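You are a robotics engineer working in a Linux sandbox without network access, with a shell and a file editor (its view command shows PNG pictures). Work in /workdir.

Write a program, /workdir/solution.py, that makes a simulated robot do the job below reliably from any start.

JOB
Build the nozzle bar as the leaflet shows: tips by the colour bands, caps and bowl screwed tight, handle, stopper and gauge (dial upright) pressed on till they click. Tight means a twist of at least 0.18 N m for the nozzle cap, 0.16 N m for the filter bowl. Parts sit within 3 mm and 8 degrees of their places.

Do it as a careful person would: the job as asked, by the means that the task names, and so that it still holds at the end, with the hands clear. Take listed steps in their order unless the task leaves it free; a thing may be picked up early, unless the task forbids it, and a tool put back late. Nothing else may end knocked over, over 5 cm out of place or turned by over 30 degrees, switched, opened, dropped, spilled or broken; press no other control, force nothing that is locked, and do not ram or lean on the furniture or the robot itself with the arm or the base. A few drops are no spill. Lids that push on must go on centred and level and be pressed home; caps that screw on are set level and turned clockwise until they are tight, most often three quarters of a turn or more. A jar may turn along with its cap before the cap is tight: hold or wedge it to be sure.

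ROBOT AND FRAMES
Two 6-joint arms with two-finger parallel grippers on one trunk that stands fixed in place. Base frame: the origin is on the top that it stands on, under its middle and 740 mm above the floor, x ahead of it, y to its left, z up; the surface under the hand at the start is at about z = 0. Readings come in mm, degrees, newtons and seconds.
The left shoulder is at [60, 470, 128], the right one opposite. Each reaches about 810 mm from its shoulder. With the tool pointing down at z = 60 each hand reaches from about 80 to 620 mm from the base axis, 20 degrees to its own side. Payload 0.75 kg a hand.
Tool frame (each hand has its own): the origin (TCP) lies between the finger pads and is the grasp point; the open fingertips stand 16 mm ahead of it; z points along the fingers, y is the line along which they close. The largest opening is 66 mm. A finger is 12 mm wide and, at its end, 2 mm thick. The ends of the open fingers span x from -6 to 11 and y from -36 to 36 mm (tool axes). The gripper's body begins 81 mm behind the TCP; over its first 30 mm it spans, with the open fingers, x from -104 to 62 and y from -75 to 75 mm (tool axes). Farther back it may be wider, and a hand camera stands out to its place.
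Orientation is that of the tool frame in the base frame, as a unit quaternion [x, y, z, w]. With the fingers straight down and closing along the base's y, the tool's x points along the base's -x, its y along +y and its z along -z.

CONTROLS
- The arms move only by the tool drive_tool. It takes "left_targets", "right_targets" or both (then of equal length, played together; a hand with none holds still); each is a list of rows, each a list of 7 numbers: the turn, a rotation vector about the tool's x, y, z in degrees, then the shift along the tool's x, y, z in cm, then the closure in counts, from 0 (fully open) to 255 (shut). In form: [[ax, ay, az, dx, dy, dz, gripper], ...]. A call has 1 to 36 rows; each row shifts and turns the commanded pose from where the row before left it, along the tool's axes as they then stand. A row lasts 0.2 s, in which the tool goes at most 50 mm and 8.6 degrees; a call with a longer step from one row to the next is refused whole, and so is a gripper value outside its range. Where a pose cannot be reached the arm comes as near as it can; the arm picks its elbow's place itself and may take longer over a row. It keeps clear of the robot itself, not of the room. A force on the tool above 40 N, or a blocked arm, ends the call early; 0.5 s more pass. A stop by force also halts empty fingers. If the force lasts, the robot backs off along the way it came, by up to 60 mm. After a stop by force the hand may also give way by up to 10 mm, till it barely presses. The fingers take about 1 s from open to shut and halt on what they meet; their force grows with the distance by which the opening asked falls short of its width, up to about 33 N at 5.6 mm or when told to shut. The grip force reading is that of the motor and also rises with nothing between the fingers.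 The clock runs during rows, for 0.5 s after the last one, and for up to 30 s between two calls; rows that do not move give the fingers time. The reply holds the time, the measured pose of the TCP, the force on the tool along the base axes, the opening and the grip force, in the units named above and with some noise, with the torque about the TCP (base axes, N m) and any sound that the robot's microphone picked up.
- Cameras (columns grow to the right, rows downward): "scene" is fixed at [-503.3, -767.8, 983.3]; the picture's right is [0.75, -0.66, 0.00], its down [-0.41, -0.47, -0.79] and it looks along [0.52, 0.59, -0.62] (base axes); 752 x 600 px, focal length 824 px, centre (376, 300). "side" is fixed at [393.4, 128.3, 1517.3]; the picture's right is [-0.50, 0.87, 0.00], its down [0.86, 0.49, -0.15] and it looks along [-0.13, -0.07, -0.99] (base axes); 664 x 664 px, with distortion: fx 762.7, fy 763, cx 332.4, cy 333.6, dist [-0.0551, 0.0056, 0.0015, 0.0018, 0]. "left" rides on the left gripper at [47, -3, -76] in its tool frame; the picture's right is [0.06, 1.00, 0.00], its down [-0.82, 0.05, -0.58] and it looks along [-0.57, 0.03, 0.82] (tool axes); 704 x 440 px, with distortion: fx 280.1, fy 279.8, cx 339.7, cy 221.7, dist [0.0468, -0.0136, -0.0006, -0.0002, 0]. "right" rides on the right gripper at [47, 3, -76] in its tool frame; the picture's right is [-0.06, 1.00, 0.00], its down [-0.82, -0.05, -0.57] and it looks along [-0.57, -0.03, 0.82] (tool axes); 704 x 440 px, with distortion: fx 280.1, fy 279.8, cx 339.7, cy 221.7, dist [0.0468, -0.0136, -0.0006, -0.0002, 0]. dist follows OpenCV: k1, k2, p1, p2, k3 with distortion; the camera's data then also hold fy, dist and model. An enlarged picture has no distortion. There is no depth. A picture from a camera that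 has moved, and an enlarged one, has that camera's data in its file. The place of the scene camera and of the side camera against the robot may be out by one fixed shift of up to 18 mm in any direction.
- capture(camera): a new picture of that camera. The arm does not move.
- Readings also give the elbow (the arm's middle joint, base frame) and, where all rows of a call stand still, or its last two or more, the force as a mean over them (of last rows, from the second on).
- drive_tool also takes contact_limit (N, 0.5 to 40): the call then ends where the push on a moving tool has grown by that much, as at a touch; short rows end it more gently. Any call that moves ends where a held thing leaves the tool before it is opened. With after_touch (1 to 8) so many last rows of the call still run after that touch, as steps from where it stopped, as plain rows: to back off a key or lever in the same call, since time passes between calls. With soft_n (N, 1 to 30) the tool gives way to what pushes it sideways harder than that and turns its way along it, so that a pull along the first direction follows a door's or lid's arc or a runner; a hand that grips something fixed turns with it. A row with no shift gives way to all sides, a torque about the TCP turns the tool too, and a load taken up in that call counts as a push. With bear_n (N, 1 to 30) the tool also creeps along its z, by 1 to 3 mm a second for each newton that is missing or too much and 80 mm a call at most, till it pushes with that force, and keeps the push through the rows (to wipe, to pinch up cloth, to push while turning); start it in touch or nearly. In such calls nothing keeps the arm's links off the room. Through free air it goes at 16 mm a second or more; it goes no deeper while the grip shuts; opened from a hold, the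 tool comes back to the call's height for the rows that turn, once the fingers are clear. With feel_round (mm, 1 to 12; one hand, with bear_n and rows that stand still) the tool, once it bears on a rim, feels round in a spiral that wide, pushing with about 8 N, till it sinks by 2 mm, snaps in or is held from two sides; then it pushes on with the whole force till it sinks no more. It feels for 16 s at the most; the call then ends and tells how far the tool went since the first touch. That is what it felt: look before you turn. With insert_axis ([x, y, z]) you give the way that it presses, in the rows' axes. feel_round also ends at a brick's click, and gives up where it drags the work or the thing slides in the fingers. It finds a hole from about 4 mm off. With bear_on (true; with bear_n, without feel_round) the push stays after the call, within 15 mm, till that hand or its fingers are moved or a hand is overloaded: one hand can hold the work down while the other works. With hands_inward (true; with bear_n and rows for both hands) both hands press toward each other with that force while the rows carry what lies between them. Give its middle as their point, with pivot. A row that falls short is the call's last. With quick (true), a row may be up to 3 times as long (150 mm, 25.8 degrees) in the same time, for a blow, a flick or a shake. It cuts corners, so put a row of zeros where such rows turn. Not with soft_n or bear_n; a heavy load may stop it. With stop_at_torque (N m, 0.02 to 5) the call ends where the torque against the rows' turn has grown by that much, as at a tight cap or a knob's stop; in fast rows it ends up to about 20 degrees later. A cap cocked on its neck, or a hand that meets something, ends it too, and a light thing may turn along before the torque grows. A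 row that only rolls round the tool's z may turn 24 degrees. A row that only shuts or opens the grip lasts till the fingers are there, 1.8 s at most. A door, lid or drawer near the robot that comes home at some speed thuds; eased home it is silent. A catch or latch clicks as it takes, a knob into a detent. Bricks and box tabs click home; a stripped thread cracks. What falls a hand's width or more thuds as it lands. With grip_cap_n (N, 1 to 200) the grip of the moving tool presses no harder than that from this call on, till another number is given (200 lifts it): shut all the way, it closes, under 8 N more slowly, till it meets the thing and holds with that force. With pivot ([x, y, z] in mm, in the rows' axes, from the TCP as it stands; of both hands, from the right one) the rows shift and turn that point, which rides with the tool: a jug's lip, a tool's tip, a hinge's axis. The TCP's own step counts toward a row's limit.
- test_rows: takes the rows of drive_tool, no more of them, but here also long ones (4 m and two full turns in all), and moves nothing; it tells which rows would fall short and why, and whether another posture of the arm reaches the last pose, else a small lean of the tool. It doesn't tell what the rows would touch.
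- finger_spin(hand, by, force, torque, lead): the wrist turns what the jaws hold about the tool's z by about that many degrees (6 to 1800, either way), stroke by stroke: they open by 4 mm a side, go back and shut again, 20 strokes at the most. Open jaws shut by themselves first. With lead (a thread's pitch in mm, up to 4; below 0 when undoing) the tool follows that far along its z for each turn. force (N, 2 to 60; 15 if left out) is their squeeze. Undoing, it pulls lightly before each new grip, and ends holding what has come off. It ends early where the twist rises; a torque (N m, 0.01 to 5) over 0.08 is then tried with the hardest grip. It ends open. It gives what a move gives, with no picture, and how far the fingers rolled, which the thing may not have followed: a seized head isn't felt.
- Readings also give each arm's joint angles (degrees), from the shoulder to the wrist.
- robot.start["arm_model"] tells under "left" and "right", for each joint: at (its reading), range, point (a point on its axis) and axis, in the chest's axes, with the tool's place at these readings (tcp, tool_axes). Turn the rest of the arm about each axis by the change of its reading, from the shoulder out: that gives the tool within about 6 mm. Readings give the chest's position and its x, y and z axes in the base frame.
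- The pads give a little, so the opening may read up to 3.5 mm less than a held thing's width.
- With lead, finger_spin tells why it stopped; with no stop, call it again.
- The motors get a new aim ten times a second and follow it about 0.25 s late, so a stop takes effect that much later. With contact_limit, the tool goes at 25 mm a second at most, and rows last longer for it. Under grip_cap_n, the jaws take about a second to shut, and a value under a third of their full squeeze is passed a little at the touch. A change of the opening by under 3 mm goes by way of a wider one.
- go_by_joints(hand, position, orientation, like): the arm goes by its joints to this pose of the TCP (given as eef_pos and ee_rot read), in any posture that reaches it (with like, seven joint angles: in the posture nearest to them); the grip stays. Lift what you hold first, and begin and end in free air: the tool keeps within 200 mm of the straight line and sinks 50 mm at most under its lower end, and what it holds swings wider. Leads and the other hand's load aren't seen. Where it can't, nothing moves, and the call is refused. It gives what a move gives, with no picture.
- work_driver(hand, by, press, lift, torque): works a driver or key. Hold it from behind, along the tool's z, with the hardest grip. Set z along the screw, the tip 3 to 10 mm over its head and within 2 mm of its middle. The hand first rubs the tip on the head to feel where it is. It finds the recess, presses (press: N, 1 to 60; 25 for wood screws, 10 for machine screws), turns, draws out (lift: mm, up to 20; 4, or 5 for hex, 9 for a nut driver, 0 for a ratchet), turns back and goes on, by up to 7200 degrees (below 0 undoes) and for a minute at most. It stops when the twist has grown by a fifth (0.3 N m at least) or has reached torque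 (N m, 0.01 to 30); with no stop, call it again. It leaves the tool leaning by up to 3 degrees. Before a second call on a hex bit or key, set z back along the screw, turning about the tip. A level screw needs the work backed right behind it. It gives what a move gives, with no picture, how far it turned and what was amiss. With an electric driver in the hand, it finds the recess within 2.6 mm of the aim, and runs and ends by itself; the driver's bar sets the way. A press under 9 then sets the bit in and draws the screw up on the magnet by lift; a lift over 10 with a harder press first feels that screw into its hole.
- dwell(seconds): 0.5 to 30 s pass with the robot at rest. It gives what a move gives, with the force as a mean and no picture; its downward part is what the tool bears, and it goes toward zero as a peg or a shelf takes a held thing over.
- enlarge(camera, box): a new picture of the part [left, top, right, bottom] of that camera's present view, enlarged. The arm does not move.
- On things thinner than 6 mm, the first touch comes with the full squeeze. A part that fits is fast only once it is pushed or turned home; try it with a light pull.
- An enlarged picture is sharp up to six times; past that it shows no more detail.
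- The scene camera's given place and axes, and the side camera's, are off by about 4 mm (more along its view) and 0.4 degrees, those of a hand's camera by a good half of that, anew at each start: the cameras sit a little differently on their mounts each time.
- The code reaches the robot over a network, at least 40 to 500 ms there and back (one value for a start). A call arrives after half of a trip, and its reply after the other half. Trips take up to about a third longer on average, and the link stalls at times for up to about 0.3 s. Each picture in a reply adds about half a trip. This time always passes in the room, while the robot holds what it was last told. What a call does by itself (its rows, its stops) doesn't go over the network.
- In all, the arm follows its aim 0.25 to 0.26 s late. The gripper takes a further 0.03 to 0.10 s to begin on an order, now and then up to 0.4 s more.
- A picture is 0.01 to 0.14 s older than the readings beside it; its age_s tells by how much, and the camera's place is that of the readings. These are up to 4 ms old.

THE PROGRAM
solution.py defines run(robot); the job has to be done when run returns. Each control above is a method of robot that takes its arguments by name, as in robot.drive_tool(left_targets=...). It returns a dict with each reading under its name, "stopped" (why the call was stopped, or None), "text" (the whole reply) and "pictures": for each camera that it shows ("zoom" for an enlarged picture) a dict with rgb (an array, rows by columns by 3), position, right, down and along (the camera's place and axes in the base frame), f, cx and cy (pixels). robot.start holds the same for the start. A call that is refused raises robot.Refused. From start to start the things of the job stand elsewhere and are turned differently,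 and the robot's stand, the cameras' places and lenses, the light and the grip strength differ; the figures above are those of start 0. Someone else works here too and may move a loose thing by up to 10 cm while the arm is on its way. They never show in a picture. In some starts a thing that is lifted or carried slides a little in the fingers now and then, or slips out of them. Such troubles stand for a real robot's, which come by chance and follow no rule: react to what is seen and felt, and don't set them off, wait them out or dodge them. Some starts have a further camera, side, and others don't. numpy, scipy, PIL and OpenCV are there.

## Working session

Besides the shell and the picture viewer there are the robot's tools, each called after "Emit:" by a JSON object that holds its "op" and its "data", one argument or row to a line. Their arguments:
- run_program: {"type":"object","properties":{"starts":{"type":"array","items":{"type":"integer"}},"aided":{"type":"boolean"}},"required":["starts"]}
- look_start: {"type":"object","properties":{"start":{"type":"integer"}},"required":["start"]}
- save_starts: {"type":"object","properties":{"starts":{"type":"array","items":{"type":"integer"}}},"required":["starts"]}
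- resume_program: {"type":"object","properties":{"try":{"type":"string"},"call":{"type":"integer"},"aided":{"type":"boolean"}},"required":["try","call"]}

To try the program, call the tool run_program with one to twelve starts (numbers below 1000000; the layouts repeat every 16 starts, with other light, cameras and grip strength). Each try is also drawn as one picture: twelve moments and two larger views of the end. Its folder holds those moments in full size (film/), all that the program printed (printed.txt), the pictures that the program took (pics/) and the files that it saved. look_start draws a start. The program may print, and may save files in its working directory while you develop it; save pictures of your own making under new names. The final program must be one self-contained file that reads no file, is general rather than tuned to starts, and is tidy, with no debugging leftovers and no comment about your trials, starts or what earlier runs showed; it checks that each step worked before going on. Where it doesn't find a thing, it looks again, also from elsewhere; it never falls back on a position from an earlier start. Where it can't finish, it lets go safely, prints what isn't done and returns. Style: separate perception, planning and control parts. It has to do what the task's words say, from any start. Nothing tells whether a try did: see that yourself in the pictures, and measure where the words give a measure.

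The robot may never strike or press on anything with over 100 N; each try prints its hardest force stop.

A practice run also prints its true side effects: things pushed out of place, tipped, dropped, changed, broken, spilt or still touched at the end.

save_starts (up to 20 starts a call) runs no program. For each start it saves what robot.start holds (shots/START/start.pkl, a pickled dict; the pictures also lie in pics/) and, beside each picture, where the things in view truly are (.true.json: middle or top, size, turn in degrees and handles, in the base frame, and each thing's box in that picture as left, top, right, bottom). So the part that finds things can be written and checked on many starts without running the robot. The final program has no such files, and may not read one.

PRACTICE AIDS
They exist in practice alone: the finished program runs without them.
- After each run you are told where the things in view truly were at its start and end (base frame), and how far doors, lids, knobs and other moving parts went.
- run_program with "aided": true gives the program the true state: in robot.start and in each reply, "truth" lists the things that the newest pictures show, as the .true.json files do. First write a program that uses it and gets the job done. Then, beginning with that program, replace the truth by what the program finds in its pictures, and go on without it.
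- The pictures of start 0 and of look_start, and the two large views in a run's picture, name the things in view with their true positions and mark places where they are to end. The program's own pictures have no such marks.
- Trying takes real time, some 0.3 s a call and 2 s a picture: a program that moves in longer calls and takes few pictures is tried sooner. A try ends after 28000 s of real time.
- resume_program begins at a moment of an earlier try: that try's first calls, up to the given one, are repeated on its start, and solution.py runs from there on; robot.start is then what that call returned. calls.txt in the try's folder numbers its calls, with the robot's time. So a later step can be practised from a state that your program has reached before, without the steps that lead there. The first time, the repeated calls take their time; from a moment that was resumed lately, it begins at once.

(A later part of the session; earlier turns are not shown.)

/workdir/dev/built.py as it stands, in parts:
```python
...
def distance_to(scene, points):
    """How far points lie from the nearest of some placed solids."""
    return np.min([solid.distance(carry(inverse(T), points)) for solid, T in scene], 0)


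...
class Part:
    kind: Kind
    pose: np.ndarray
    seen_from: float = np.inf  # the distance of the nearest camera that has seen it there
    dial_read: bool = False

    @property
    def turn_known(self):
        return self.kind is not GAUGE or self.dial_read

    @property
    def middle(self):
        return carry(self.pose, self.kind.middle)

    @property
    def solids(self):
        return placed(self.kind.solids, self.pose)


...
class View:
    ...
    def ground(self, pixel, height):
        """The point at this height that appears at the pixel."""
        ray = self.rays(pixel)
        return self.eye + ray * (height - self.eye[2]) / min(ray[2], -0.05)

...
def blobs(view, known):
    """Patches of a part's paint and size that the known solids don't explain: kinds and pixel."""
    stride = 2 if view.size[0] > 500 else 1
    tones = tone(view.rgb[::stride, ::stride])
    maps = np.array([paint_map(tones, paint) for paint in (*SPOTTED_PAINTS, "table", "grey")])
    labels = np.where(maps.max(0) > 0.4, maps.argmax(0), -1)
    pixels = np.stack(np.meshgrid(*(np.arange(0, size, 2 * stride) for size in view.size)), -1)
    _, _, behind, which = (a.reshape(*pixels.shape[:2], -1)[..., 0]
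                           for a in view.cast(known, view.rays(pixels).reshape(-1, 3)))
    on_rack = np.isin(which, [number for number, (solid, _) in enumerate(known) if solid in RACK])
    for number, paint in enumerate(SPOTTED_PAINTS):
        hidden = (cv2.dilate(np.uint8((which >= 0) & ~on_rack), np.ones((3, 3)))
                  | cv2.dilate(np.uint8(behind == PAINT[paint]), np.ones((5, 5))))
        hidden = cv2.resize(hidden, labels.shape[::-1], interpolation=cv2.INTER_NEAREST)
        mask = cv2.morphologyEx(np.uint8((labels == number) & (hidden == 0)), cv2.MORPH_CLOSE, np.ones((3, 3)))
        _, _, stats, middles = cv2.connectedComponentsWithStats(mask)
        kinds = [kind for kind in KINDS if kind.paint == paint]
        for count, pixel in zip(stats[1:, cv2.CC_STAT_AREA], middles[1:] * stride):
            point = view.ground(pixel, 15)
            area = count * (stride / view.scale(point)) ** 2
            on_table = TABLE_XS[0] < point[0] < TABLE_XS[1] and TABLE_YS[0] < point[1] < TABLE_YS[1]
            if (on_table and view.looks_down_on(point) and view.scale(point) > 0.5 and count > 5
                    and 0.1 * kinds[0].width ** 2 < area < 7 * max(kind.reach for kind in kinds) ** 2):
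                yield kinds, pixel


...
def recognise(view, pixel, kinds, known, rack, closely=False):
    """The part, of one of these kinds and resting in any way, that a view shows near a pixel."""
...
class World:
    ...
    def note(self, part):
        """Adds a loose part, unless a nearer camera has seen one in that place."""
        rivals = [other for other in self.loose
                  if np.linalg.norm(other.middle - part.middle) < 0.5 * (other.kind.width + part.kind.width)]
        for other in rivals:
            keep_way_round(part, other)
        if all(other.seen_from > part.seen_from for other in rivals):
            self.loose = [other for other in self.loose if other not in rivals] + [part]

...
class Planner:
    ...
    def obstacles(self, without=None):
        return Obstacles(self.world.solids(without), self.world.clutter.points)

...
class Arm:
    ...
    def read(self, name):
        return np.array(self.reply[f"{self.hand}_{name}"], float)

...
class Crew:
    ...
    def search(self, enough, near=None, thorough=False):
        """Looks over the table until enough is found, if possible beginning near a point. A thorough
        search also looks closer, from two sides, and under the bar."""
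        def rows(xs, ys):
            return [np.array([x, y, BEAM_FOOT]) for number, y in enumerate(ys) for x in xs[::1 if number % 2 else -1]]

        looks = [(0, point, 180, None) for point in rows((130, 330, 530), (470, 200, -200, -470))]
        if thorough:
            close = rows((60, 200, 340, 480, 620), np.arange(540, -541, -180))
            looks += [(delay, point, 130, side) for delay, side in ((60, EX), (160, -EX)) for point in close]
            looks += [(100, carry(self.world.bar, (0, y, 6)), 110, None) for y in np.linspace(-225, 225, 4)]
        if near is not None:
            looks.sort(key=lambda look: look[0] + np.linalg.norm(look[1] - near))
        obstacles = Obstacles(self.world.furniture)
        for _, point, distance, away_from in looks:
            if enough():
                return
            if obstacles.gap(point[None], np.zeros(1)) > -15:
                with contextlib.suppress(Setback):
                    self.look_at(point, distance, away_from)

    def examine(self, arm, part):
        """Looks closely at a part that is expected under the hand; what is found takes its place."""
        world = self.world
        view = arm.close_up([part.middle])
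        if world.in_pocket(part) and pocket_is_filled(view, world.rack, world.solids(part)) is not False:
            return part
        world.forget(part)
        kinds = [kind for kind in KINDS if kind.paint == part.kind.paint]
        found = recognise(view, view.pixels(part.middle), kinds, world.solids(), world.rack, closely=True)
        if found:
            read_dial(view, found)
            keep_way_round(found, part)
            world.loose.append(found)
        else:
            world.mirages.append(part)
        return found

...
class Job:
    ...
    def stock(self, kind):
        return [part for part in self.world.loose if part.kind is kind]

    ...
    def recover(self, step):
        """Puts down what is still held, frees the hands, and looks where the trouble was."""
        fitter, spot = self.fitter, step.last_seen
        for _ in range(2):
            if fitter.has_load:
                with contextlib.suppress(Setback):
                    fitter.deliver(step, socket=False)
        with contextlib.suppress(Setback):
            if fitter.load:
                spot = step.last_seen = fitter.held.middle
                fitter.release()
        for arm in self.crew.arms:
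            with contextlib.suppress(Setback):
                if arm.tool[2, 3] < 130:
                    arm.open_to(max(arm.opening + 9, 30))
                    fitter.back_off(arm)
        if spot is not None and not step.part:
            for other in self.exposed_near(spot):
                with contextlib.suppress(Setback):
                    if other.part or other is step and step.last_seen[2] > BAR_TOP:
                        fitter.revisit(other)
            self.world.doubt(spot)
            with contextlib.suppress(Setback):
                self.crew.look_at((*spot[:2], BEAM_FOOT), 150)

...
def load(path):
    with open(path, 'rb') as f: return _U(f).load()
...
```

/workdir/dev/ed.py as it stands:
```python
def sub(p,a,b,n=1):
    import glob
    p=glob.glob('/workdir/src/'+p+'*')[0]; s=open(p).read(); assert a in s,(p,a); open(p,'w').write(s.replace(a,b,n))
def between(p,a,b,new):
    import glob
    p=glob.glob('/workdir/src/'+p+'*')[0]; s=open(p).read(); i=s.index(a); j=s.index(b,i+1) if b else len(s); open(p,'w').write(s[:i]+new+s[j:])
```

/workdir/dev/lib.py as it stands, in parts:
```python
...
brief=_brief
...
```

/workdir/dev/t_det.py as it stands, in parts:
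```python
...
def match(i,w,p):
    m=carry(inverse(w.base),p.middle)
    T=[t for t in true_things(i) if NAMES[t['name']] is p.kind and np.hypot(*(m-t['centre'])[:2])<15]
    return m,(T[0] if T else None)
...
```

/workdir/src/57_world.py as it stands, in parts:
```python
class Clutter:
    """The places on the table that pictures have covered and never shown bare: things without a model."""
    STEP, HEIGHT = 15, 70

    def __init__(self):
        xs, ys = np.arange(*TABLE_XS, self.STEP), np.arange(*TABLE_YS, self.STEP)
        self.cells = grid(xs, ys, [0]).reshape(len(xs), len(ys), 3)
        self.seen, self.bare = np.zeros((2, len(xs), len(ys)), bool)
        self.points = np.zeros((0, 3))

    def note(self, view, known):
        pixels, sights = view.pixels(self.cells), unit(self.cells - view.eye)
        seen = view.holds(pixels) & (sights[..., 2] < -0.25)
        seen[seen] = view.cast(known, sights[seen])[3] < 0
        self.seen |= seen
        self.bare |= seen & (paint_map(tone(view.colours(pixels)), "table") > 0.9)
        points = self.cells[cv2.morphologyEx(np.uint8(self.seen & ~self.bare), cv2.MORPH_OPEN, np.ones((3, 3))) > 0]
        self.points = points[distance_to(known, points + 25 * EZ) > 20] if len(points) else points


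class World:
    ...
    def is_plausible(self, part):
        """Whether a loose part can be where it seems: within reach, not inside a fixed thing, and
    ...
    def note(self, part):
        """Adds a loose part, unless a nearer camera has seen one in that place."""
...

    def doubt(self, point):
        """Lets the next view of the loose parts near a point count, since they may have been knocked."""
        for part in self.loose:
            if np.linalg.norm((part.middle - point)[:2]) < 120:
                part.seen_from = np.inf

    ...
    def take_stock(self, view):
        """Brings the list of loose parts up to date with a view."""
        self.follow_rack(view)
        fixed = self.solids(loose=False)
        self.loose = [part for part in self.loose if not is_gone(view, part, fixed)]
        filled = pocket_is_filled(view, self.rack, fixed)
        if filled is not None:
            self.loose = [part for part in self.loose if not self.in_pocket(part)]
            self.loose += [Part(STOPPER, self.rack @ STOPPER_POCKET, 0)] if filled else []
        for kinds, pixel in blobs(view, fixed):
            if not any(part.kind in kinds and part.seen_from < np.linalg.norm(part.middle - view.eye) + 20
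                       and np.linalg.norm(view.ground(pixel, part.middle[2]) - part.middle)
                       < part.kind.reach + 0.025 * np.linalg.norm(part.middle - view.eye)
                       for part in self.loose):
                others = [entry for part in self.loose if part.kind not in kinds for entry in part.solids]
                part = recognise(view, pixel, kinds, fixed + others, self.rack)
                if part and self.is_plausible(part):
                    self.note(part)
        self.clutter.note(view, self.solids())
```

View /workdir/pics/s.png

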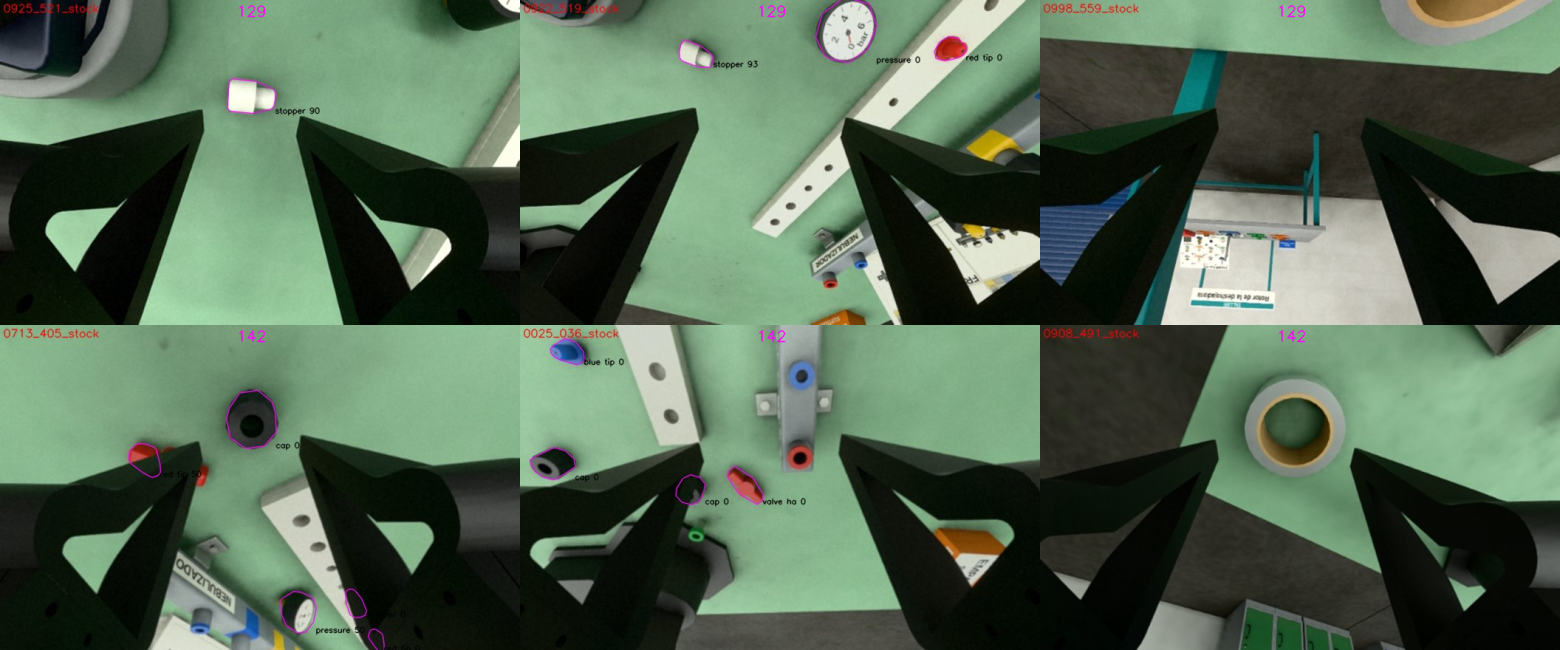

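```bash
cd /workdir/dev; python3 - <<'EOF'
from ed import *
sub('55','''    """Patches of a part's paint and size that the known solids don't explain: kinds and pixel."""''',
 '''    """Patches of a part's paint and size that the known solids don't explain: their kinds, their pixel, and
    whether those solids or the picture's edge cut them off."""''')
sub('55','''        _, _, stats, middles = cv2.connectedComponentsWithStats(mask)
        kinds = [kind for kind in KINDS if kind.paint == paint]
        for count, pixel in zip(stats[1:, cv2.CC_STAT_AREA], middles[1:] * stride):
''','''        _, names, stats, middles = cv2.connectedComponentsWithStats(mask)
        cut_off = names[cv2.dilate(hidden, np.ones((5, 5)), borderValue=1) > 0]
        kinds = [kind for kind in KINDS if kind.paint == paint]
        for name, (count, pixel) in enumerate(zip(stats[1:, cv2.CC_STAT_AREA], middles[1:] * stride), 1):
''')
sub('55','''                yield kinds, pixel
''','''                yield kinds, pixel, name in cut_off
''')
between('57','        for kinds, pixel in blobs(view, fixed):','        self.clutter.note(view','''        for kinds, pixel, cut_off in blobs(view, fixed):
            handicap = GLIMPSE * cut_off
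            if not any(part.kind in kinds and part.seen_from < np.linalg.norm(part.middle - view.eye) + handicap + 20
                       and np.linalg.norm(view.ground(pixel, part.middle[2]) - part.middle)
                       < part.kind.reach + 0.025 * np.linalg.norm(part.middle - view.eye)
                       for part in self.loose):
                others = [entry for part in self.loose if part.kind not in kinds for entry in part.solids]
                part = recognise(view, pixel, kinds, fixed + others, self.rack)
                if part and self.is_plausible(part):
                    self.note(replace(part, seen_from=part.seen_from + handicap))
''')
sub('57','''

class Clutter:''','''

GLIMPSE = 600.0  # a sight of only a piece of a part counts as one from this much farther away


class Clutter:''')
sub('57','''    def doubt(self, point):
        """Lets the next view of the loose parts near a point count, since they may have been knocked."""
        for part in self.loose:
            if np.linalg.norm((part.middle - point)[:2]) < 120:
''','''    def doubt(self, point, radius):
        """Lets the next view overrule what is known of the loose parts about a point."""
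        for part in self.loose:
            if np.linalg.norm((part.middle - point)[:2]) < radius:
''')
sub('90','self.world.doubt(spot)','self.world.doubt(spot, 120)')
sub('75','''search also looks closer, from two sides, and under the bar."""''','''search also looks closer, from two sides, and under the bar, and takes no known part on trust."""''')
sub('75','''            if obstacles.gap(point[None], np.zeros(1)) > -15:
                with''','''            if obstacles.gap(point[None], np.zeros(1)) > -15:
                self.world.doubt(point, 200 * thorough)
                with''')
sub('75','''            world.loose.append(found)
        else:
            world.mirages.append(part)
''','''            world.loose.append(found)
        if not found or found.kind is not part.kind:
            world.mirages.append(part)
''')
sub('30','''    seen_from: float = np.inf  # the distance of the nearest camera that has seen it there''','''    seen_from: float = np.inf  # the distance of the nearest camera that has seen it there''')
EOF
head -20 ../src/57_world.py; cat > t_replay.py <<'EOF'
# replays the stock views of a run on the world as it was before each view, and lists changes of kind
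from lib import *
for a in sys.argv[1:]:
    for f in sorted(glob.glob(f'../runs/{a}*stock.pkl')):
        world,view=load(f); old=list(world.loose)
        if os.environ.get('DOUBT'): world.doubt(view.eye,400)
        world.take_stock(view)
        print(f[8:],'new',[(brief(p),round(p.seen_from)) for p in world.loose if p not in old],'lost',[brief(p) for p in old if p not in world.loose])
EOF
python3 t_replay.py 036_start129/f0925 036_start142/f0713; DOUBT=1 python3 t_replay.py 036_start129/f10[0-9] 036_start142/f09[0-9] | grep -i "gauge\|handle" | cut -c1-300
```

```text
class Clutter:
    """The places on the table that pictures have covered and never shown bare: things without a model."""
    STEP, HEIGHT = 15, 70

    def __init__(self):
        xs, ys = np.arange(*TABLE_XS, self.STEP), np.arange(*TABLE_YS, self.STEP)
        self.cells = grid(xs, ys, [0]).reshape(len(xs), len(ys), 3)
        self.seen, self.bare = np.zeros((2, len(xs), len(ys)), bool)
        self.points = np.zeros((0, 3))

    def note(self, view, known):
        pixels, sights = view.pixels(self.cells), unit(self.cells - view.eye)
        seen = view.holds(pixels) & (sights[..., 2] < -0.25)
        seen[seen] = view.cast(known, sights[seen])[3] < 0
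        self.seen |= seen
        self.bare |= seen & (paint_map(tone(view.colours(pixels)), "table") > 0.9)
        points = self.cells[cv2.morphologyEx(np.uint8(self.seen & ~self.bare), cv2.MORPH_OPEN, np.ones((3, 3))) > 0]
        self.points = points[distance_to(known, points + 25 * EZ) > 20] if len(points) else points

Traceback (most recent call last):
  File "<stdin>", line 27, in <module>
  File "/workdir/dev/ed.py", line 3, in sub
    p=glob.glob('/workdir/src/'+p+'*')[0]; s=open(p).read(); assert a in s,(p,a); open(p,'w').write(s.replace(a,b,n))
                                                                    ^^^^^^
AssertionError: ('/workdir/src/57_world.py', '\n\nclass Clutter:')
Traceback (most recent call last):
  File "/workdir/dev/t_replay.py", line 7, in <module>
    world.take_stock(view)
    ~~~~~~~~~~~~~~~~^^^^^^
  File "/workdir/src/57_world.py", line 130, in take_stock
    handicap = GLIMPSE * cut_off
               ^^^^^^^
NameError: name 'GLIMPSE' is not defined
Traceback (most recent call last):
  File "/workdir/dev/t_replay.py", line 6, in <module>
    if os.environ.get('DOUBT'): world.doubt(view.eye,400)
                                ~~~~~~~~~~~^^^^^^^^^^^^^^
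TypeError: World.doubt() takes 2 positional arguments but 3 were given
```

```bash
cd /workdir/dev; python3 - <<'EOF'
from ed import *
sub('57','''class Clutter:''','''GLIMPSE = 600.0  # a sight of only a piece of a part counts as one from this much farther away


class Clutter:''')
sub('57','''    def doubt(self, point):
        """Lets the next view of the loose parts near a point count, since they may have been knocked."""
        for part in self.loose:
            if np.linalg.norm((part.middle - point)[:2]) < 120:
''','''    def doubt(self, point, radius):
        """Lets the next view overrule what is known of the loose parts about a point."""
        for part in self.loose:
            if np.linalg.norm((part.middle - point)[:2]) < radius:
''')
sub('90','self.world.doubt(spot)','self.world.doubt(spot, 120)')
sub('75','''search also looks closer, from two sides, and under the bar."""''','''search also looks closer, from two sides, and under the bar, and takes no known part on trust."""''')
sub('75','''            if obstacles.gap(point[None], np.zeros(1)) > -15:
                with''','''            if obstacles.gap(point[None], np.zeros(1)) > -15:
                self.world.doubt(point, 200 * thorough)
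                with''')
sub('75','''            world.loose.append(found)
        else:
            world.mirages.append(part)
''','''            world.loose.append(found)
        if not found or found.kind is not part.kind:
            world.mirages.append(part)
''')
EOF
tail -c 200 ../src/55_parts.py | cat -A | tail -4;  python3 t_replay.py 036_start129/f0925 036_start142/f0713; DOUBT=1 python3 t_replay.py 036_start129/f10[0-9] 036_start142/f09[0-9] | grep -i "gauge\|handle" | cut -c1-300
```

```text
    turn, turns = heading((inverse(bar) @ part.pose)[:3, 0]), part.kind.turns$
    return not turns or part.turn_known and abs(wrap(turn, 2 * np.pi / turns)) < 4 * DEG$
$
$
036_start129/f0925_521_stock.pkl new [('stopper@[110.85  -0.63   7.06] t89.7 y-163.0', 137)] lost ['stopper@[110.85   0.11   9.47] t92.8 y18.2']
036_start142/f0713_405_stock.pkl new [('nozzle cap@[ 114.69 -314.05   -0.21] t0.3 y-0.0', 146)] lost ['nozzle cap@[ 114.55 -314.06   -0.22] t0.1 y-0.0']
036_start129/f1034_595_stock.pkl new [('pressure gauge@[193.22  84.59   0.48] t0.1 y0.0', 300), ('red tip@[285.   129.28  12.21] t0.0 y-0.0', 236)] lost ['red tip@[286.38 129.94  11.84] t0.1 y0.1', 'nozzle cap@[210.97  88.46   3.02] t0.1 y0.0']
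036_start129/f1041_599_stock.pkl new [('pressure gauge@[195.52  84.07  -0.04] t0.5 y-0.2', 379), ('red tip@[286.1  128.97  11.37] t0.0 y0.0', 341)] lost ['red tip@[286.38 129.94  11.84] t0.1 y0.1', 'nozzle cap@[210.97  88.46   3.02] t0.1 y0.0']
036_start129/f1060_615_stock.pkl new [('pressure gauge@[193.81  84.66  -0.84] t0.1 y0.0', 296), ('red tip@[285.96 128.33  11.78] t0.1 y-0.0', 274)] lost ['red tip@[286.38 129.94  11.84] t0.1 y0.1', 'nozzle cap@[210.97  88.46   3.02] t0.1 y0.0']
036_start129/f1071_623_stock.pkl new [('pressure gauge@[195.09  85.66   0.07] t0.1 y0.0', 316), ('red tip@[286.75 130.46  12.23] t0.1 y-0.0', 339)] lost ['red tip@[286.38 129.94  11.84] t0.1 y0.1', 'nozzle cap@[210.97  88.46   3.02] t0.1 y0.0']
036_start129/f1073_625_stock.pkl new [('pressure gauge@[193.78  84.52   0.43] t0.2 y-0.0', 827)] lost ['nozzle cap@[210.97  88.46   3.02] t0.1 y0.0']
036_start129/f1092_639_stock.pkl new [('pressure gauge@[193.85  85.17   0.21] t0.1 y0.0', 821)] lost ['nozzle cap@[210.97  88.46   3.02] t0.1 y0.0']
036_start129/f1098_643_stock.pkl new [('pressure gauge@[193.59  85.94   0.03] t0.0 y-0.0', 221), ('red tip@[285.21 130.64  12.07] t0.0 y-0.0', 244)] lost ['red tip@[286.38 129.94  11.84] t0.1 y0.1', 'nozzle cap@[210.97  88.46   3.02] t0.1 y0.0']
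036_start142/f0922_503_stock.pkl new [('pressure gauge@[207.79 -78.     2.86] t49.3 y179.2', 917)] lost ['pressure gauge@[207.75 -74.13   1.7 ] t49.6 y-176.6']
036_start142/f0924_505_stock.pkl new [('stopper@[119.26 -61.2    6.  ] t0.0 y0.0', 0), ('pressure gauge@[207.71 -79.14   2.26] t49.4 y179.1', 332), ('valve handle@[ 184.43 -315.19   -0.73] t0.1 y36.5', 891), ('red tip@[119.64  58.38  11.98] t0.0 y0.0', 1007)] lost ['red tip@[119.21  58.55  12.05] t0
036_start142/f0929_509_stock.pkl new [('valve handle@[ 182.18 -312.5    -0.34] t0.1 y36.5', 964)] lost []
036_start142/f0955_533_stock.pkl new [('pressure gauge@[209.9  -75.42   4.46] t49.9 y179.1', 375), ('red tip@[120.96  59.81  12.36] t0.0 y0.0', 289)] lost ['red tip@[119.21  58.55  12.05] t0.1 y0.0', 'pressure gauge@[207.75 -74.13   1.7 ] t49.6 y-176.6']
036_start142/f0961_539_stock.pkl new [('stopper@[120.39 -59.81   6.  ] t0.0 y-0.0', 0), ('pressure gauge@[208.77 -79.27   2.08] t49.9 y178.8', 834), ('red tip@[120.62  59.9   11.98] t0.1 y0.0', 252)] lost ['red tip@[120.44  59.94  12.05] t0.1 y-0.0', 'pressure gauge@[207.75 -74.13   1.7 ] t49.6 y-17
036_start142/f0972_549_stock.pkl new [('pressure gauge@[207.48 -80.04   1.41] t49.3 y176.6', 849), ('valve handle@[ 182.29 -316.56   -0.78] t0.2 y36.0', 871)] lost ['pressure gauge@[207.75 -74.13   1.7 ] t49.6 y-176.6', 'red tip@[ 199.03 -335.84    3.5 ] t49.8 y112.3']
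036_start142/f0978_555_stock.pkl new [('valve handle@[ 182.91 -314.45   -0.26] t0.1 y36.2', 237)] lost []
036_start142/f0980_557_stock.pkl new [('pressure gauge@[211.45 -84.3    4.32] t54.9 y160.5', 1042), ('valve handle@[ 181.94 -313.16    0.01] t0.0 y36.5', 311)] lost ['pressure gauge@[207.75 -74.13   1.7 ] t49.6 y-176.6']
036_start142/f0982_559_stock.pkl new [('valve handle@[ 179.29 -312.91   -0.01] t0.0 y36.2', 421)] lost []
036_start142/f0990_567_stock.pkl new [('valve handle@[ 182.6  -310.46   -0.19] t0.0 y36.1', 404)] lost []
036_start142/f0992_569_stock.pkl new [('valve handle@[ 184.14 -311.62    0.3 ] t0.1 y35.4', 360)] lost []
```

```bash
cd /workdir/dev; python3 - <<'EOF'
from ed import *
sub('57','''        rivals = [other for other in self.loose
                  if np.linalg.norm(other.middle - part.middle) < 0.5 * (other.kind.width + part.kind.width)]
''','''        rivals = [other for other in self.loose if overlap(part, other)]
''')
sub('57','''class Clutter:''','''def overlap(part, other):
    return (np.linalg.norm(other.middle - part.middle) < 0.5 * (other.kind.width + part.kind.width)
            or min(distance_to(a.solids, b.middle[None])[0] for a, b in ((part, other), (other, part))) < 2)


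class Clutter:''')
EOF
DOUBT=1 python3 t_replay.py 036_start142/f097 | grep -i "handle" | cut -c1-300
grep -h "stock" ../runs/03[46]*/log.txt | grep -v "lost \[\]" | grep -v "new \[\]" | cut -c1-330 | head -40
for r in 134 150; do awk '/ADVANCE stopper try 1/{f=1} /ADVANCE pressure gauge try 3/{f=0} f' ../runs/036_start$r/log.txt | grep -v "calibrate\|fit \|BEHIND\|FOLLOW\|see_load\|settle" | cut -c1-200 | head -70; echo; done
```

```text
036_start142/f0972_549_stock.pkl new [('pressure gauge@[207.48 -80.04   1.41] t49.3 y176.6', 849), ('valve handle@[ 182.29 -316.56   -0.78] t0.2 y36.0', 871)] lost ['pressure gauge@[207.75 -74.13   1.7 ] t49.6 y-176.6', 'red tip@[ 199.03 -335.84    3.5 ] t49.8 y112.3']
036_start142/f0978_555_stock.pkl new [('valve handle@[ 182.91 -314.45   -0.26] t0.1 y36.2', 237)] lost ['red tip@[ 199.03 -335.84    3.5 ] t49.8 y112.3']
[25 55]  stock 043 0.9s 12 new ['stopper@[240.   65.1   6. ] t0.0 y-0.2', 'pressure gauge@[318.9  68.7  -0. ] t0.1 y-0.0', 'red tip@[ 423.7 -112.5   11.7] t105.3 y91.9'] lost ['valve handle@[ 410.8 -134.    -0.9] t0.0 y132.8', 'stopper@[330.4  45.2  28.4] t179.9 y180.0']
[64 142]   stock 074 0.6s 18 new ['strainer@[95.6 81.2  5.9] t83.2 y71.6'] lost ['strainer@[103.8 182.   -0.8] t0.4 y-0.0']
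[313 564]  stock 255 0.6s 10 new ['valve handle@[ 410.5 -129.4   -1.1] t0.2 y131.6'] lost ['red tip@[ 423.7 -112.5   11.7] t105.3 y91.9']
[157 274]   stock 120 1.0s 17 new ['strainer@[ 369.5 -171.8    7.3] t83.3 y-69.6'] lost ['strainer@[ 351.6 -120.3   -0.3] t0.2 y-0.0']
[529 825]   stock 317 0.8s 8 new ['nozzle cap@[ 397.1 -492.8    1.4] t0.2 y0.0'] lost ['nozzle cap@[ 385.9 -434.2    0.3] t0.2 y-0.0']
[538 836]   stock 322 0.8s 8 new ['nozzle cap@[ 403.1 -518.     1.3] t0.4 y0.0'] lost ['nozzle cap@[ 397.1 -492.8    1.4] t0.2 y0.0']
[34 76]  stock 044 0.8s 15 new ['pressure gauge@[132.3 117.3   0.4] t0.2 y0.0'] lost ['pressure gauge@[132.9 103.3  -0.3] t0.1 y0.0']
[294 605]   stock 211 0.8s 14 new ['pressure gauge@[123.5  24.7   1.4] t49.8 y-88.6'] lost ['yellow tip@[165.1 -13.   -0.1] t0.1 y-0.1']
[885 1491]   stock 482 0.5s 3 new ['stopper@[85.4 35.1  9.2] t91.0 y-65.5'] lost ['stopper@[107.3 -12.5   0.9] t0.4 y0.0']
[34 94]  stock 044 0.9s 16 new ['nozzle cap@[ 92.5 338.8   0.1] t0.1 y-0.0'] lost ['stopper@[144.  -50.1   6. ] t0.0 y0.0']
[203 421]   stock 177 1.0s 15 new ['strainer@[ 388.8 -276.6    6.6] t84.2 y-25.3'] lost ['strainer@[ 390. -280.    0.] t0.0 y-78.8']
[78 152]   stock 086 0.7s 17 new ['strainer@[319.6  50.2   8.4] t84.1 y-106.1'] lost ['strainer@[321.3 107.   -0.2] t0.1 y0.0']
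[707 1196]   stock 430 0.3s 7 new ['nozzle cap@[  19.6 -283.3    2. ] t0.5 y-0.0'] lost ['nozzle cap@[   6.2 -285.9    0. ] t0.1 y0.0']
[925 1438]   stock 521 0.3s 4 new ['nozzle cap@[211.   88.5   3. ] t0.1 y0.0'] lost ['pressure gauge@[194.5  85.9   0.6] t0.1 y-0.0']
[25 49]  stock 035 0.6s 12 new ['strainer@[ 350.  -118.2   -0.4] t0.2 y0.0', 'red tip@[ 515.4 -312.3    4.8] t51.6 y179.4', 'stopper@[197.4  35.2  -0.6] t0.1 y0.0'] lost ['valve handle@[ 494.2 -321.8   -1.1] t0.0 y120.5']
[367 531]   stock 235 0.3s 12 new ['nozzle cap@[143.4 263.9  -1.5] t0.2 y0.6'] lost ['nozzle cap@[192.5 271.9  -0.8] t0.1 y-3.0']
[41 100]  stock 050 0.8s 14 new ['red tip@[ 472.9 -285.    11.6] t104.4 y-158.7'] lost ['valve handle@[ 470.4 -285.8   -0.7] t0.1 y110.2']
[863 1511]  stock 515 1.2s 4 new ['valve handle@[ 469.3 -285.8   -0.7] t0.1 y110.9'] lost ['red tip@[ 472.9 -285.    11.6] t104.4 y-158.7']
[713 1329]   stock 405 0.8s 7 new ['red tip@[ 199.  -335.8    3.5] t49.8 y112.3'] lost ['valve handle@[ 185.7 -314.2   -0.9] t0.1 y36.0']
[312 592]   stock 245 0.9s 14 new ['blue tip@[371.7  77.1  -0.5] t0.2 y0.0'] lost ['blue tip@[358.3 111.5   0.9] t44.1 y112.3']
[315 598]   stock 247 1.1s 14 new ['blue tip@[379.8  57.    1.1] t44.9 y112.8'] lost ['blue tip@[371.7  77.1  -0.5] t0.2 y0.0']
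[326 620]   stock 252 1.6s 14 new ['blue tip@[397.1  14.3  -0.3] t0.0 y-0.0'] lost ['blue tip@[381.2  53.3   1.1] t44.5 y112.7']
[329 631]   stock 254 0.3s 14 new ['blue tip@[406.6 -15.6   4.4] t52.0 y92.0'] lost ['blue tip@[397.1  14.3  -0.3] t0.0 y-0.0']
[968 1515] ==== ADVANCE stopper try 1
[968 1515] pick stopper@[266.5 -49.1   9. ] t92.5 y-1.1 stopper
[968 1515]  approach stopper@[266.5 -49.1   9. ] t92.5 y-1.1 function
[968 1515]   choose_grasp G(right lean55 w19 o34 c6.8) (2.5s)
[968 1515]   move left [290. 440. 260.] t180.0 y180.0
[969 1523]   move right [206.6 -45.9  55.9] t142.0 y-3.1 None
[972 1531]   stock 569 0.3s 4 new [] lost []
[973 1531]   examine 570 stopper@[267.2 -48.7   7.6] t88.6 y161.9 moved [-0.2  0.1  0.5] 
[973 1531]   choose_grasp G(right lean44 w19 o34 c5.9) (1.4s)
[973 1531]   => approach (stopper@[267.2 -48.7   7.6] t88.6 y161.9, G(right lean44 w19 o34 c5.9))
[973 1531]  close_in stopper@[267.2 -48.7   7.6] t88.6 y161.9 G(right lean44 w19 o34 c5.9)
[980 1543]    shift F [-1.6 -0.3  3.4] z 15.7 open 33.5    
[981 1544]    shift F [-1.5 -1.8  3.2] z 15.7 open 33.5    
[982 1545]    shift F [-2.1 -3.8  6.2] z 15.6 open 33.2    
[982 1545]   reach_down True miss [-1.   0.7  0.1] F [-2.1 -3.8  6.2] 
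[983 1547]   grip F [-0.5 -0.6  5.3] z 15.5 open 17.2    
[983 1547]   => close_in stopper@[267.4 -48.6   7.7] t88.6 y162.1
[985 1549] choose_placing P(True [ 425. -240.   56.] t0.0 y167.0 c7.7) 
[985 1549] insert stopper [ 425. -240.   56.] t0.0 y167.0
[985 1549]  move right [ 432.2 -241.8  113.8] t136.7 y-12.7 stopper@[14.5 -0.2 26.3] t136.7 y-179.5
[987 1555]  SIGHT foot [ 1.1  1.2 81.5] axis [ 0.3 -0.6]
[992 1560]  SIGHT foot [ 0.4  0.4 71.3] axis [-1.1 -0.2]
[1001 1571]  SIGHT foot [ 0.  -0.  73.4] axis [-1.3 -0.1]
[1006 1577]  SIGHT foot [-0.9  0.1 70.3] axis [-0.8  0.2]
[1013 1587]  => insert False
[1013 1587] choose_placing P(True [ 425. -240.   56.] t0.0 y122.1 c8.0) 
[1013 1587] insert stopper [ 425. -240.   56.] t0.0 y122.1
[1013 1587]  move right [ 429.2 -246.8  113.8] t136.5 y-57.9 stopper@[14.2 -0.2 26.6] t136.5 y-179.7
[1015 1590]  SIGHT foot [-1.6  0.4 87. ] axis [-0.2  0. ]
[1017 1592]  SIGHT foot [ 0.   0.3 70.3] axis [0.1 0.3]
[1020 1597]  SIGHT foot [ 0.8 -1.6 72.1] axis [ 0.  -0.3]
[1027 1604]  SIGHT foot [ 0.4  0.1 68.8] axis [ 0.4 -0.7]
[1030 1607]  SIGHT foot [-2.1  3.4 56.4] axis [ 2.  -0.8]
[1031 1610]  => insert False
[1031 1610] choose_placing P(True [ 425. -240.   56.] t0.0 y76.9 c8.0) 
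[1031 1610] insert stopper [ 425. -240.   56.] t0.0 y76.9
[1031 1610]  move right [ 423.1 -248.   113.9] t137.0 y-102.7 stopper@[14.  -0.1 26.9] t137.0 y-179.5
[1033 1614]  SIGHT foot [ 1.4 -3.4 87.7] axis [0.3 1. ]
[1037 1618]  SIGHT foot [-0.  -0.3 69.2] axis [-0.3  0.1]
[1040 1621]  SIGHT foot [ 1.2  3.9 56.1] axis [ 0. -0.]
[1041 1624]  => insert False
stopper: the stopper doesn't go in
[1041 1624] recover stopper
[1041 1624]  choose_placing P(False [210. -60.   0.] t0.0 y-139.2 c9.1) (1.0s)
[1041 1624]  set_down [210. -60.   0.] t0.0 y-139.2
[1041 1624]   move right [216.5 -54.6  95.3] t136.8 y41.0 stopper@[13.9 -0.2 27.2] t136.8 y-179.6
[1044 1632]   stock 612 0.3s 3 new [] lost []
[1046 1637]   release
[1048 1640]    => release stopper@[209.6 -59.9  -0.5] t0.2 y-139.3
[1048 1640]   => set_down True
[1050 1644]  look_at (426.49, -241.03, 19.50) 150
[1050 1644]   move right [ 349.8 -288.4  140.7] t150.0 y-150.3 None
[1054 1654]   stock 614 0.7s 4 new [] lost []
[1054 1654] ==== ADVANCE stopper try 2
[1054 1654] pick stopper@[210. -60.   0.] t0.0 y-139.2 stopper
[1054 1654]  approach stopper@[210. -60.   0.] t0.0 y-139.2 function
[1054 1654]   choose_grasp G(right lean0 w19 o34 c0.0) 
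[1054 1654]   move right [210.6 -58.1  81.2] t180.0 y-108.9 None
[1057 1660]   stock 616 0.6s 4 new [] lost []
[1058 1660]   examine 617 stopper@[213.3 -56.8  -0. ] t0.6 y-0.0 moved [0.1 0.1 0.5] 
[1058 1660]   choose_grasp G(right lean1 w19 o34 c0.1) 
[1058 1660]   => approach (stopper@[213.3 -56.8  -0. ] t0.6 y-0.0, G(right lean1 w19 o34 c0.1))
[1058 1660]  close_in stopper@[213.3 -56.8  -0. ] t0.6 y-0.0 G(right lean1 w19 o34 c0.1)
[1065 1670]   reach_down True miss [-1.1  0.7  0.4] F [0.5 0.7 1.1] 
[1066 1671]   grip F [ 0.  -1.5  1.2] z 28.9 open 17.2    
[1066 1671]   => close_in stopper@[213.3 -56.8  -0.2] t0.8 y-0.0
[1068 1673] choose_placing P(True [ 425. -240.   56.] t0.0 y-68.6 c0.2) 
[1068 1673] insert stopper [ 425. -240.   56.] t0.0 y-68.6
[1068 1673]  move right [ 425.3 -239.8  114.7] t178.6 y-177.7 stopper@[-0.4 -0.1 30. ] t178.6 y-109.0
[1070 1678]  SIGHT foot [-4.4  1.1 82.3] axis [ 1.2 -1.3]

[888 1479] ==== ADVANCE stopper try 1
[888 1479] pick stopper@[247.8 -47.4   8.1] t90.4 y0.1 stopper
[888 1479]  approach stopper@[247.8 -47.4   8.1] t90.4 y0.1 function
[888 1479]   choose_grasp G(right lean52 w19 o34 c6.6) (2.3s)
[888 1479]   move left [290. 440. 260.] t180.0 y180.0
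[889 1486]   move right [187.8 -47.9  55.9] t142.0 y0.5 None
[892 1496]   stock 505 0.3s 3 new [] lost []
[893 1496]   examine 506 stopper@[248.4 -47.9   7.7] t88.7 y162.6 moved [-0.2  0.1  0.4] 
[893 1496]   choose_grasp G(right lean44 w19 o34 c6.1) (1.3s)
[893 1496]   => approach (stopper@[248.4 -47.9   7.7] t88.7 y162.6, G(right lean44 w19 o34 c6.1))
[893 1496]  close_in stopper@[248.4 -47.9   7.7] t88.7 y162.6 G(right lean44 w19 o34 c6.1)
[900 1508]    shift F [-0.7 -2.   0.8] z 15.6 open 34.1    
[901 1509]    shift F [-0.7 -2.1  1.7] z 15.4 open 34.1    
[902 1511]    shift F [-0.7 -2.6  3.7] z 15.0 open 34.3    
[902 1511]   reach_down True miss [-0.4 -0.6  1.1] F [-0.7 -2.6  3.7] 
[903 1512]   grip F [-0.9 -1.9  4.4] z 15.1 open 17.3    
[903 1512]   => close_in stopper@[248.2 -47.7   8.2] t88.6 y162.1
[905 1514] choose_placing P(True [ 411.3 -234.9   56. ] t0.0 y-176.9 c7.2) 
[905 1514] insert stopper [ 411.3 -234.9   56. ] t0.0 y-176.9
[905 1514]  move right [ 417.8 -235.   114. ] t137.3 y4.3 stopper@[15.1 -0.3 25.9] t137.3 y-179.0
[907 1520]  SIGHT foot [ 0.1  1.8 80.7] axis [-0.6 -1.2]
[914 1528]  SIGHT foot [-0.8  0.4 71.8] axis [-0.6 -0.7]
[918 1534]  SIGHT foot [ 0.5  0.7 73. ] axis [-1.1 -0.6]
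[925 1544]  SIGHT foot [-1.4 -0.  74.5] axis [-0.6 -0.4]
[928 1546]  SIGHT foot [ 0.3  0.3 70.8] axis [-1.1 -0.2]
[931 1554]  => insert False
[931 1554] choose_placing P(True [ 411.3 -234.9   56. ] t0.0 y138.8 c7.7) 
[931 1554] insert stopper [ 411.3 -234.9   56. ] t0.0 y138.8
[931 1554]  move right [ 416.1 -239.6  113.9] t137.0 y-41.3 stopper@[15.  -0.5 25.9] t137.0 y-179.9
[933 1557]  SIGHT foot [-3.2 -1.9 85.4] axis [-0.4  0.3]
[937 1561]  SIGHT foot [-0.2  0.1 71. ] axis [ 0.7 -0.4]
[940 1566]  SIGHT foot [ 2.5 -0.  73.5] axis [ 0.2 -0.6]
[943 1569]  SIGHT foot [-0.4  0.2 70.9] axis [ 1.3 -0.7]
[946 1574]  SIGHT foot [-0.4  0.2 72.2] axis [ 1.2 -0.8]
[949 1581]  => insert False
[949 1581] choose_placing P(True [ 411.3 -234.9   56. ] t0.0 y94.1 c8.0) 
[949 1581] insert stopper [ 411.3 -234.9   56. ] t0.0 y94.1
[949 1581]  move right [ 411.4 -241.8  113.9] t137.0 y-86.6 stopper@[14.9 -0.6 26.1] t137.0 y179.7
[951 1584]  SIGHT foot [-2.3  1.2 87. ] axis [-0.2  0.4]
[953 1586]  SIGHT foot [-0.3  0.1 70.6] axis [0.6 0.6]
[956 1591]  SIGHT foot [-0.  -0.3 70.7] axis [0.4 0.1]
[959 1596]  SIGHT foot [-0.  -0.3 72.6] axis [ 0.6 -0. ]
[962 1603]  => insert False
stopper: the stopper doesn't go in
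[962 1603] recover stopper
[962 1603]  choose_placing P(False [ 150. -100.    0.] t0.0 y-133.0 c9.1) 
[962 1603]  set_down [ 150. -100.    0.] t0.0 y-133.0
[962 1603]   move right [154.9 -95.2  95.3] t137.1 y46.5 stopper@[14.9 -0.4 26.1] t137.1 y179.8
[965 1610]   stock 554 0.1s 2 new [] lost []
[967 1616]   release
[969 1619]    => release stopper@[ 148.8 -100.7   -0.6] t0.2 y-132.9
[969 1619]   => set_down True
[971 1622]  look_at (408.94, -232.67, 19.50) 150
[971 1622]   move right [ 359.8 -254.3  160.6] t165.0 y179.1 None
[975 1634]   stock 556 0.3s 3 new [] lost []
[975 1634] ==== ADVANCE stopper try 2
[975 1634] pick stopper@[ 150. -100.    0.] t0.0 y-133.0 stopper
[975 1634]  approach stopper@[ 150. -100.    0.] t0.0 y-133.0 function
[975 1634]   choose_grasp G(right lean0 w19 o34 c0.0) 
[975 1634]   move right [151.4 -98.5  81.2] t180.0 y-133.1 None
[978 1640]   stock 558 0.4s 3 new [] lost []
[979 1640]   examine 559 stopper@[151.9 -98.3   0.1] t0.4 y0.0 moved [-0.  -0.   0.5] 
[979 1640]   choose_grasp G(right lean0 w19 o34 c0.1) 
[979 1640]   => approach (stopper@[151.9 -98.3   0.1] t0.4 y0.0, G(right lean0 w19 o34 c0.1))
[979 1640]  close_in stopper@[151.9 -98.3   0.1] t0.4 y0.0 G(right lean0 w19 o34 c0.1)
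[984 1649]   reach_down True miss [-0.  -0.2 -0.2] F [1.  0.5 1.1] 
[985 1650]   grip F [0.4 0.6 4.2] z 30.4 open 17.3    
[985 1650]   => close_in stopper@[151.8 -98.   -0.3] t0.5 y0.0
[987 1653] choose_placing P(True [ 411.3 -234.9   56. ] t0.0 y-42.7 c0.1) 
[987 1653] insert stopper [ 411.3 -234.9   56. ] t0.0 y-42.7
```

```bash
cd /workdir/dev; cat > t_lean.py <<'EOF'
import sys,glob,re,collections
by=collections.defaultdict(list)
for run in sorted(glob.glob('../runs/03[0-9]*')):
    try: L=open(run+'/log.txt').read().splitlines()
    except FileNotFoundError: continue
    cur=None
    for i,l in enumerate(L):
        m=re.match(r'\[(\d+) \d+\] +insert (.*?) \[',l)
        if m: cur=[m[2],None,int(m[1])]
        elif cur and cur[1] is None and (m:=re.search(r'move \w+ .*@\[.*\] t([\d.]+)',l)): cur[1]=180-float(m[1])
        elif cur and cur[1] is not None and (m:=re.match(r'\[(\d+) .*=> insert (\w+)',l)):
            k=[w for w in ('strainer','tip','cap','screen','bowl','handle','stopper','gauge') if w in cur[0]][0]
            by[k,int(cur[1]//10)*10].append((m[2]=='True',int(m[1])-cur[2])); cur=None
for k in sorted(by):
    v=by[k]; print(k,sum(a for a,_ in v),'/',len(v),'calls',sum(b for _,b in v)//len(v))
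EOF
python3 t_lean.py;  grep -n "gauge@" ../runs/036_start134/log.txt | grep -v "approach\|move " | cut -c1-250 | head -40; grep "shove" ../runs/036_start134/log.txt | cut -c1-200
```

```text
('bowl', 0) 50 / 53 calls 25
('bowl', 10) 2 / 2 calls 33
('cap', 0) 159 / 166 calls 29
('cap', 10) 31 / 36 calls 31
('cap', 20) 3 / 4 calls 36
('cap', 30) 3 / 9 calls 50
('cap', 40) 2 / 4 calls 51
('gauge', 0) 40 / 40 calls 14
('gauge', 10) 7 / 7 calls 21
('gauge', 20) 2 / 2 calls 12
('gauge', 30) 1 / 1 calls 21
('handle', 0) 91 / 96 calls 14
('handle', 20) 2 / 3 calls 23
('handle', 30) 2 / 2 calls 14
('screen', 0) 47 / 47 calls 12
('screen', 10) 3 / 3 calls 12
('screen', 30) 1 / 4 calls 37
('screen', 40) 1 / 1 calls 12
('stopper', 0) 46 / 46 calls 12
('stopper', 10) 4 / 4 calls 11
('stopper', 20) 1 / 1 calls 13
('stopper', 30) 2 / 2 calls 10
('stopper', 40) 2 / 10 calls 21
('strainer', 0) 163 / 164 calls 14
('strainer', 10) 16 / 19 calls 20
('strainer', 30) 19 / 28 calls 18
('strainer', 60) 1 / 1 calls 21
('strainer', 70) 0 / 1 calls 12
('tip', 0) 182 / 184 calls 12
('tip', 10) 11 / 11 calls 14
('tip', 20) 1 / 1 calls 7
('tip', 50) 1 / 1 calls 15
('tip', 60) 6 / 6 calls 10
('tip', 70) 1 / 3 calls 20
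53:[25 52]  stock 035 0.6s 11 new ['pressure gauge@[213.9  66.5  -0.2] t0.2 y0.0'] lost []
2042:[1132 1749] pick pressure gauge@[214.9  63.5   1. ] t0.3 y0.1 pressure gauge
2049:[1136 1756]   examine 654 pressure gauge@[214.6  65.3   1.1] t0.1 y100.0 moved [ 0.1 -0.2  0.2] True
2054:[1139 1760]   examine 657 pressure gauge@[214.5  65.9   0.8] t0.2 y100.0 moved [-0.2  0.5 -0.2] True
2059:[1142 1765]   examine 660 pressure gauge@[214.3  65.7   0.9] t0.1 y100.0 moved [-0.1 -0.1  0. ] True
2064:[1145 1771]   examine 663 pressure gauge@[214.   65.6   0.9] t0.1 y100.1 moved [-0.3 -0.1  0. ] True
2066:[1145 1771]  shove pressure gauge@[214.   65.6   0.9] t0.1 y100.1
2076:[1151 1796]   stock 665 0.7s 3 new ['pressure gauge@[214.6  64.4   0.8] t0.2 y0.0'] lost []
2078:[1151 1796] pick pressure gauge@[214.6  64.4   0.8] t0.2 y0.0 pressure gauge
2086:[1156 1807]   examine 668 pressure gauge@[214.7  65.3   0.9] t0.1 y100.0 moved [ 0.1 -0.2  0.1] True
2091:[1159 1813]   examine 671 pressure gauge@[214.2  65.8   0.9] t0.1 y100.0 moved [-0.4  0.4 -0. ] True
2096:[1162 1818]   examine 674 pressure gauge@[214.1  65.6   0.8] t0.2 y100.0 moved [-0.1 -0.2 -0. ] True
2101:[1165 1823]   examine 677 pressure gauge@[213.7  65.5   0.9] t0.2 y100.0 moved [-0.4 -0.1  0.1] True
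2103:[1165 1823]  shove pressure gauge@[213.7  65.5   0.9] t0.2 y100.0
2112:[1171 1849]   stock 679 0.8s 3 new ['pressure gauge@[214.7  64.5   0.8] t0.2 y-0.0'] lost []
2114:[1171 1849] pick pressure gauge@[214.7  64.5   0.8] t0.2 y-0.0 pressure gauge
2122:[1176 1861]   examine 682 pressure gauge@[214.8  65.5   0.9] t0.2 y100.0 moved [ 0.1 -0.2  0.2] True
2127:[1179 1866]   examine 685 pressure gauge@[214.4  65.8   0.8] t0.2 y100.0 moved [-0.3  0.2 -0.2] True
2132:[1182 1870]   examine 688 pressure gauge@[214.6  66.5   2.6] t0.2 y100.0 moved [0.3 0.7 1.9] True
2137:[1185 1875]   examine 691 pressure gauge@[213.8  65.6   0.8] t0.2 y100.1 moved [-0.8 -0.8 -1.8] True
2139:[1185 1875]  shove pressure gauge@[213.8  65.6   0.8] t0.2 y100.1
2149:[1190 1900]   stock 693 0.8s 3 new ['pressure gauge@[214.8  64.8   0.7] t0.2 y-0.0'] lost []
2151:[1190 1900] pick pressure gauge@[214.8  64.8   0.7] t0.2 y-0.0 pressure gauge
2159:[1195 1912]   examine 696 pressure gauge@[214.8  65.6   1.3] t0.2 y100.1 moved [ 0.1 -0.1  0.3] True
2164:[1198 1916]   examine 699 pressure gauge@[214.4  65.8   0.9] t0.2 y100.0 moved [-0.3  0.2 -0.3] True
2169:[1201 1921]   examine 702 pressure gauge@[214.   65.8   0.9] t0.2 y100.0 moved [-0.4 -0.1 -0. ] True
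2174:[1204 1927]   examine 705 pressure gauge@[214.   65.7   1. ] t0.2 y100.1 moved [ 0.  -0.   0.1] True
2176:[1204 1927]  shove pressure gauge@[214.   65.7   1. ] t0.2 y100.1
2186:[1210 1954]   stock 707 0.9s 3 new ['pressure gauge@[214.7  65.    0.7] t0.2 y0.0'] lost []
2188:[1210 1954] pick pressure gauge@[214.7  65.    0.7] t0.2 y0.0 pressure gauge
2196:[1215 1966]   examine 710 pressure gauge@[214.6  65.5   0.8] t0.2 y100.0 moved [ 0.1 -0.2  0.2] True
2201:[1218 1971]   examine 713 pressure gauge@[214.5  65.8   0.8] t0.2 y99.9 moved [-0.1  0.3 -0. ] True
2206:[1221 1976]   examine 716 pressure gauge@[214.   65.7   1. ] t0.2 y100.1 moved [-0.4 -0.1  0.2] True
2211:[1224 1982]   examine 719 pressure gauge@[213.7  65.6   0.9] t0.1 y100.1 moved [-0.3 -0.1 -0.1] True
2213:[1224 1982]  shove pressure gauge@[213.7  65.6   0.9] t0.1 y100.1
2223:[1230 2009]   stock 721 0.8s 3 new ['pressure gauge@[214.9  65.    0.8] t0.2 y0.0'] lost []
2225:[1230 2009] pick pressure gauge@[214.9  65.    0.8] t0.2 y0.0 pressure gauge
2233:[1235 2021]   examine 724 pressure gauge@[214.6  65.5   0.8] t0.1 y100.0 moved [ 0.  -0.2  0.1] True
2238:[1238 2026]   examine 727 pressure gauge@[214.3  65.8   1. ] t0.1 y100.0 moved [-0.3  0.3  0.3] True
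2243:[1241 2032]   examine 730 pressure gauge@[213.9  65.6   1. ] t0.2 y100.1 moved [-0.3 -0.2 -0. ] True
[1145 1771]  shove pressure gauge@[214.   65.6   0.9] t0.1 y100.1
[1145 1771]   shove None (8.2s)
[1165 1823]  shove pressure gauge@[213.7  65.5   0.9] t0.2 y100.0
[1165 1823]   shove None (8.5s)
[1185 1875]  shove pressure gauge@[213.8  65.6   0.8] t0.2 y100.1
[1185 1875]   shove None (8.7s)
[1204 1927]  shove pressure gauge@[214.   65.7   1. ] t0.2 y100.1
[1204 1927]   shove None (9.4s)
[1224 1982]  shove pressure gauge@[213.7  65.6   0.9] t0.1 y100.1
[1224 1982]   shove None (9.3s)
[1244 2037]  shove pressure gauge@[213.6  65.3   1. ] t0.2 y100.1
[1244 2037]   shove None (8.5s)
[1264 2090]  shove pressure gauge@[213.5  65.3   0.8] t0.2 y100.2
[1264 2090]   shove None (8.3s)
[1284 2142]  shove pressure gauge@[214.1  65.6   0.9] t0.1 y100.0
[1284 2142]   shove None (7.4s)
```

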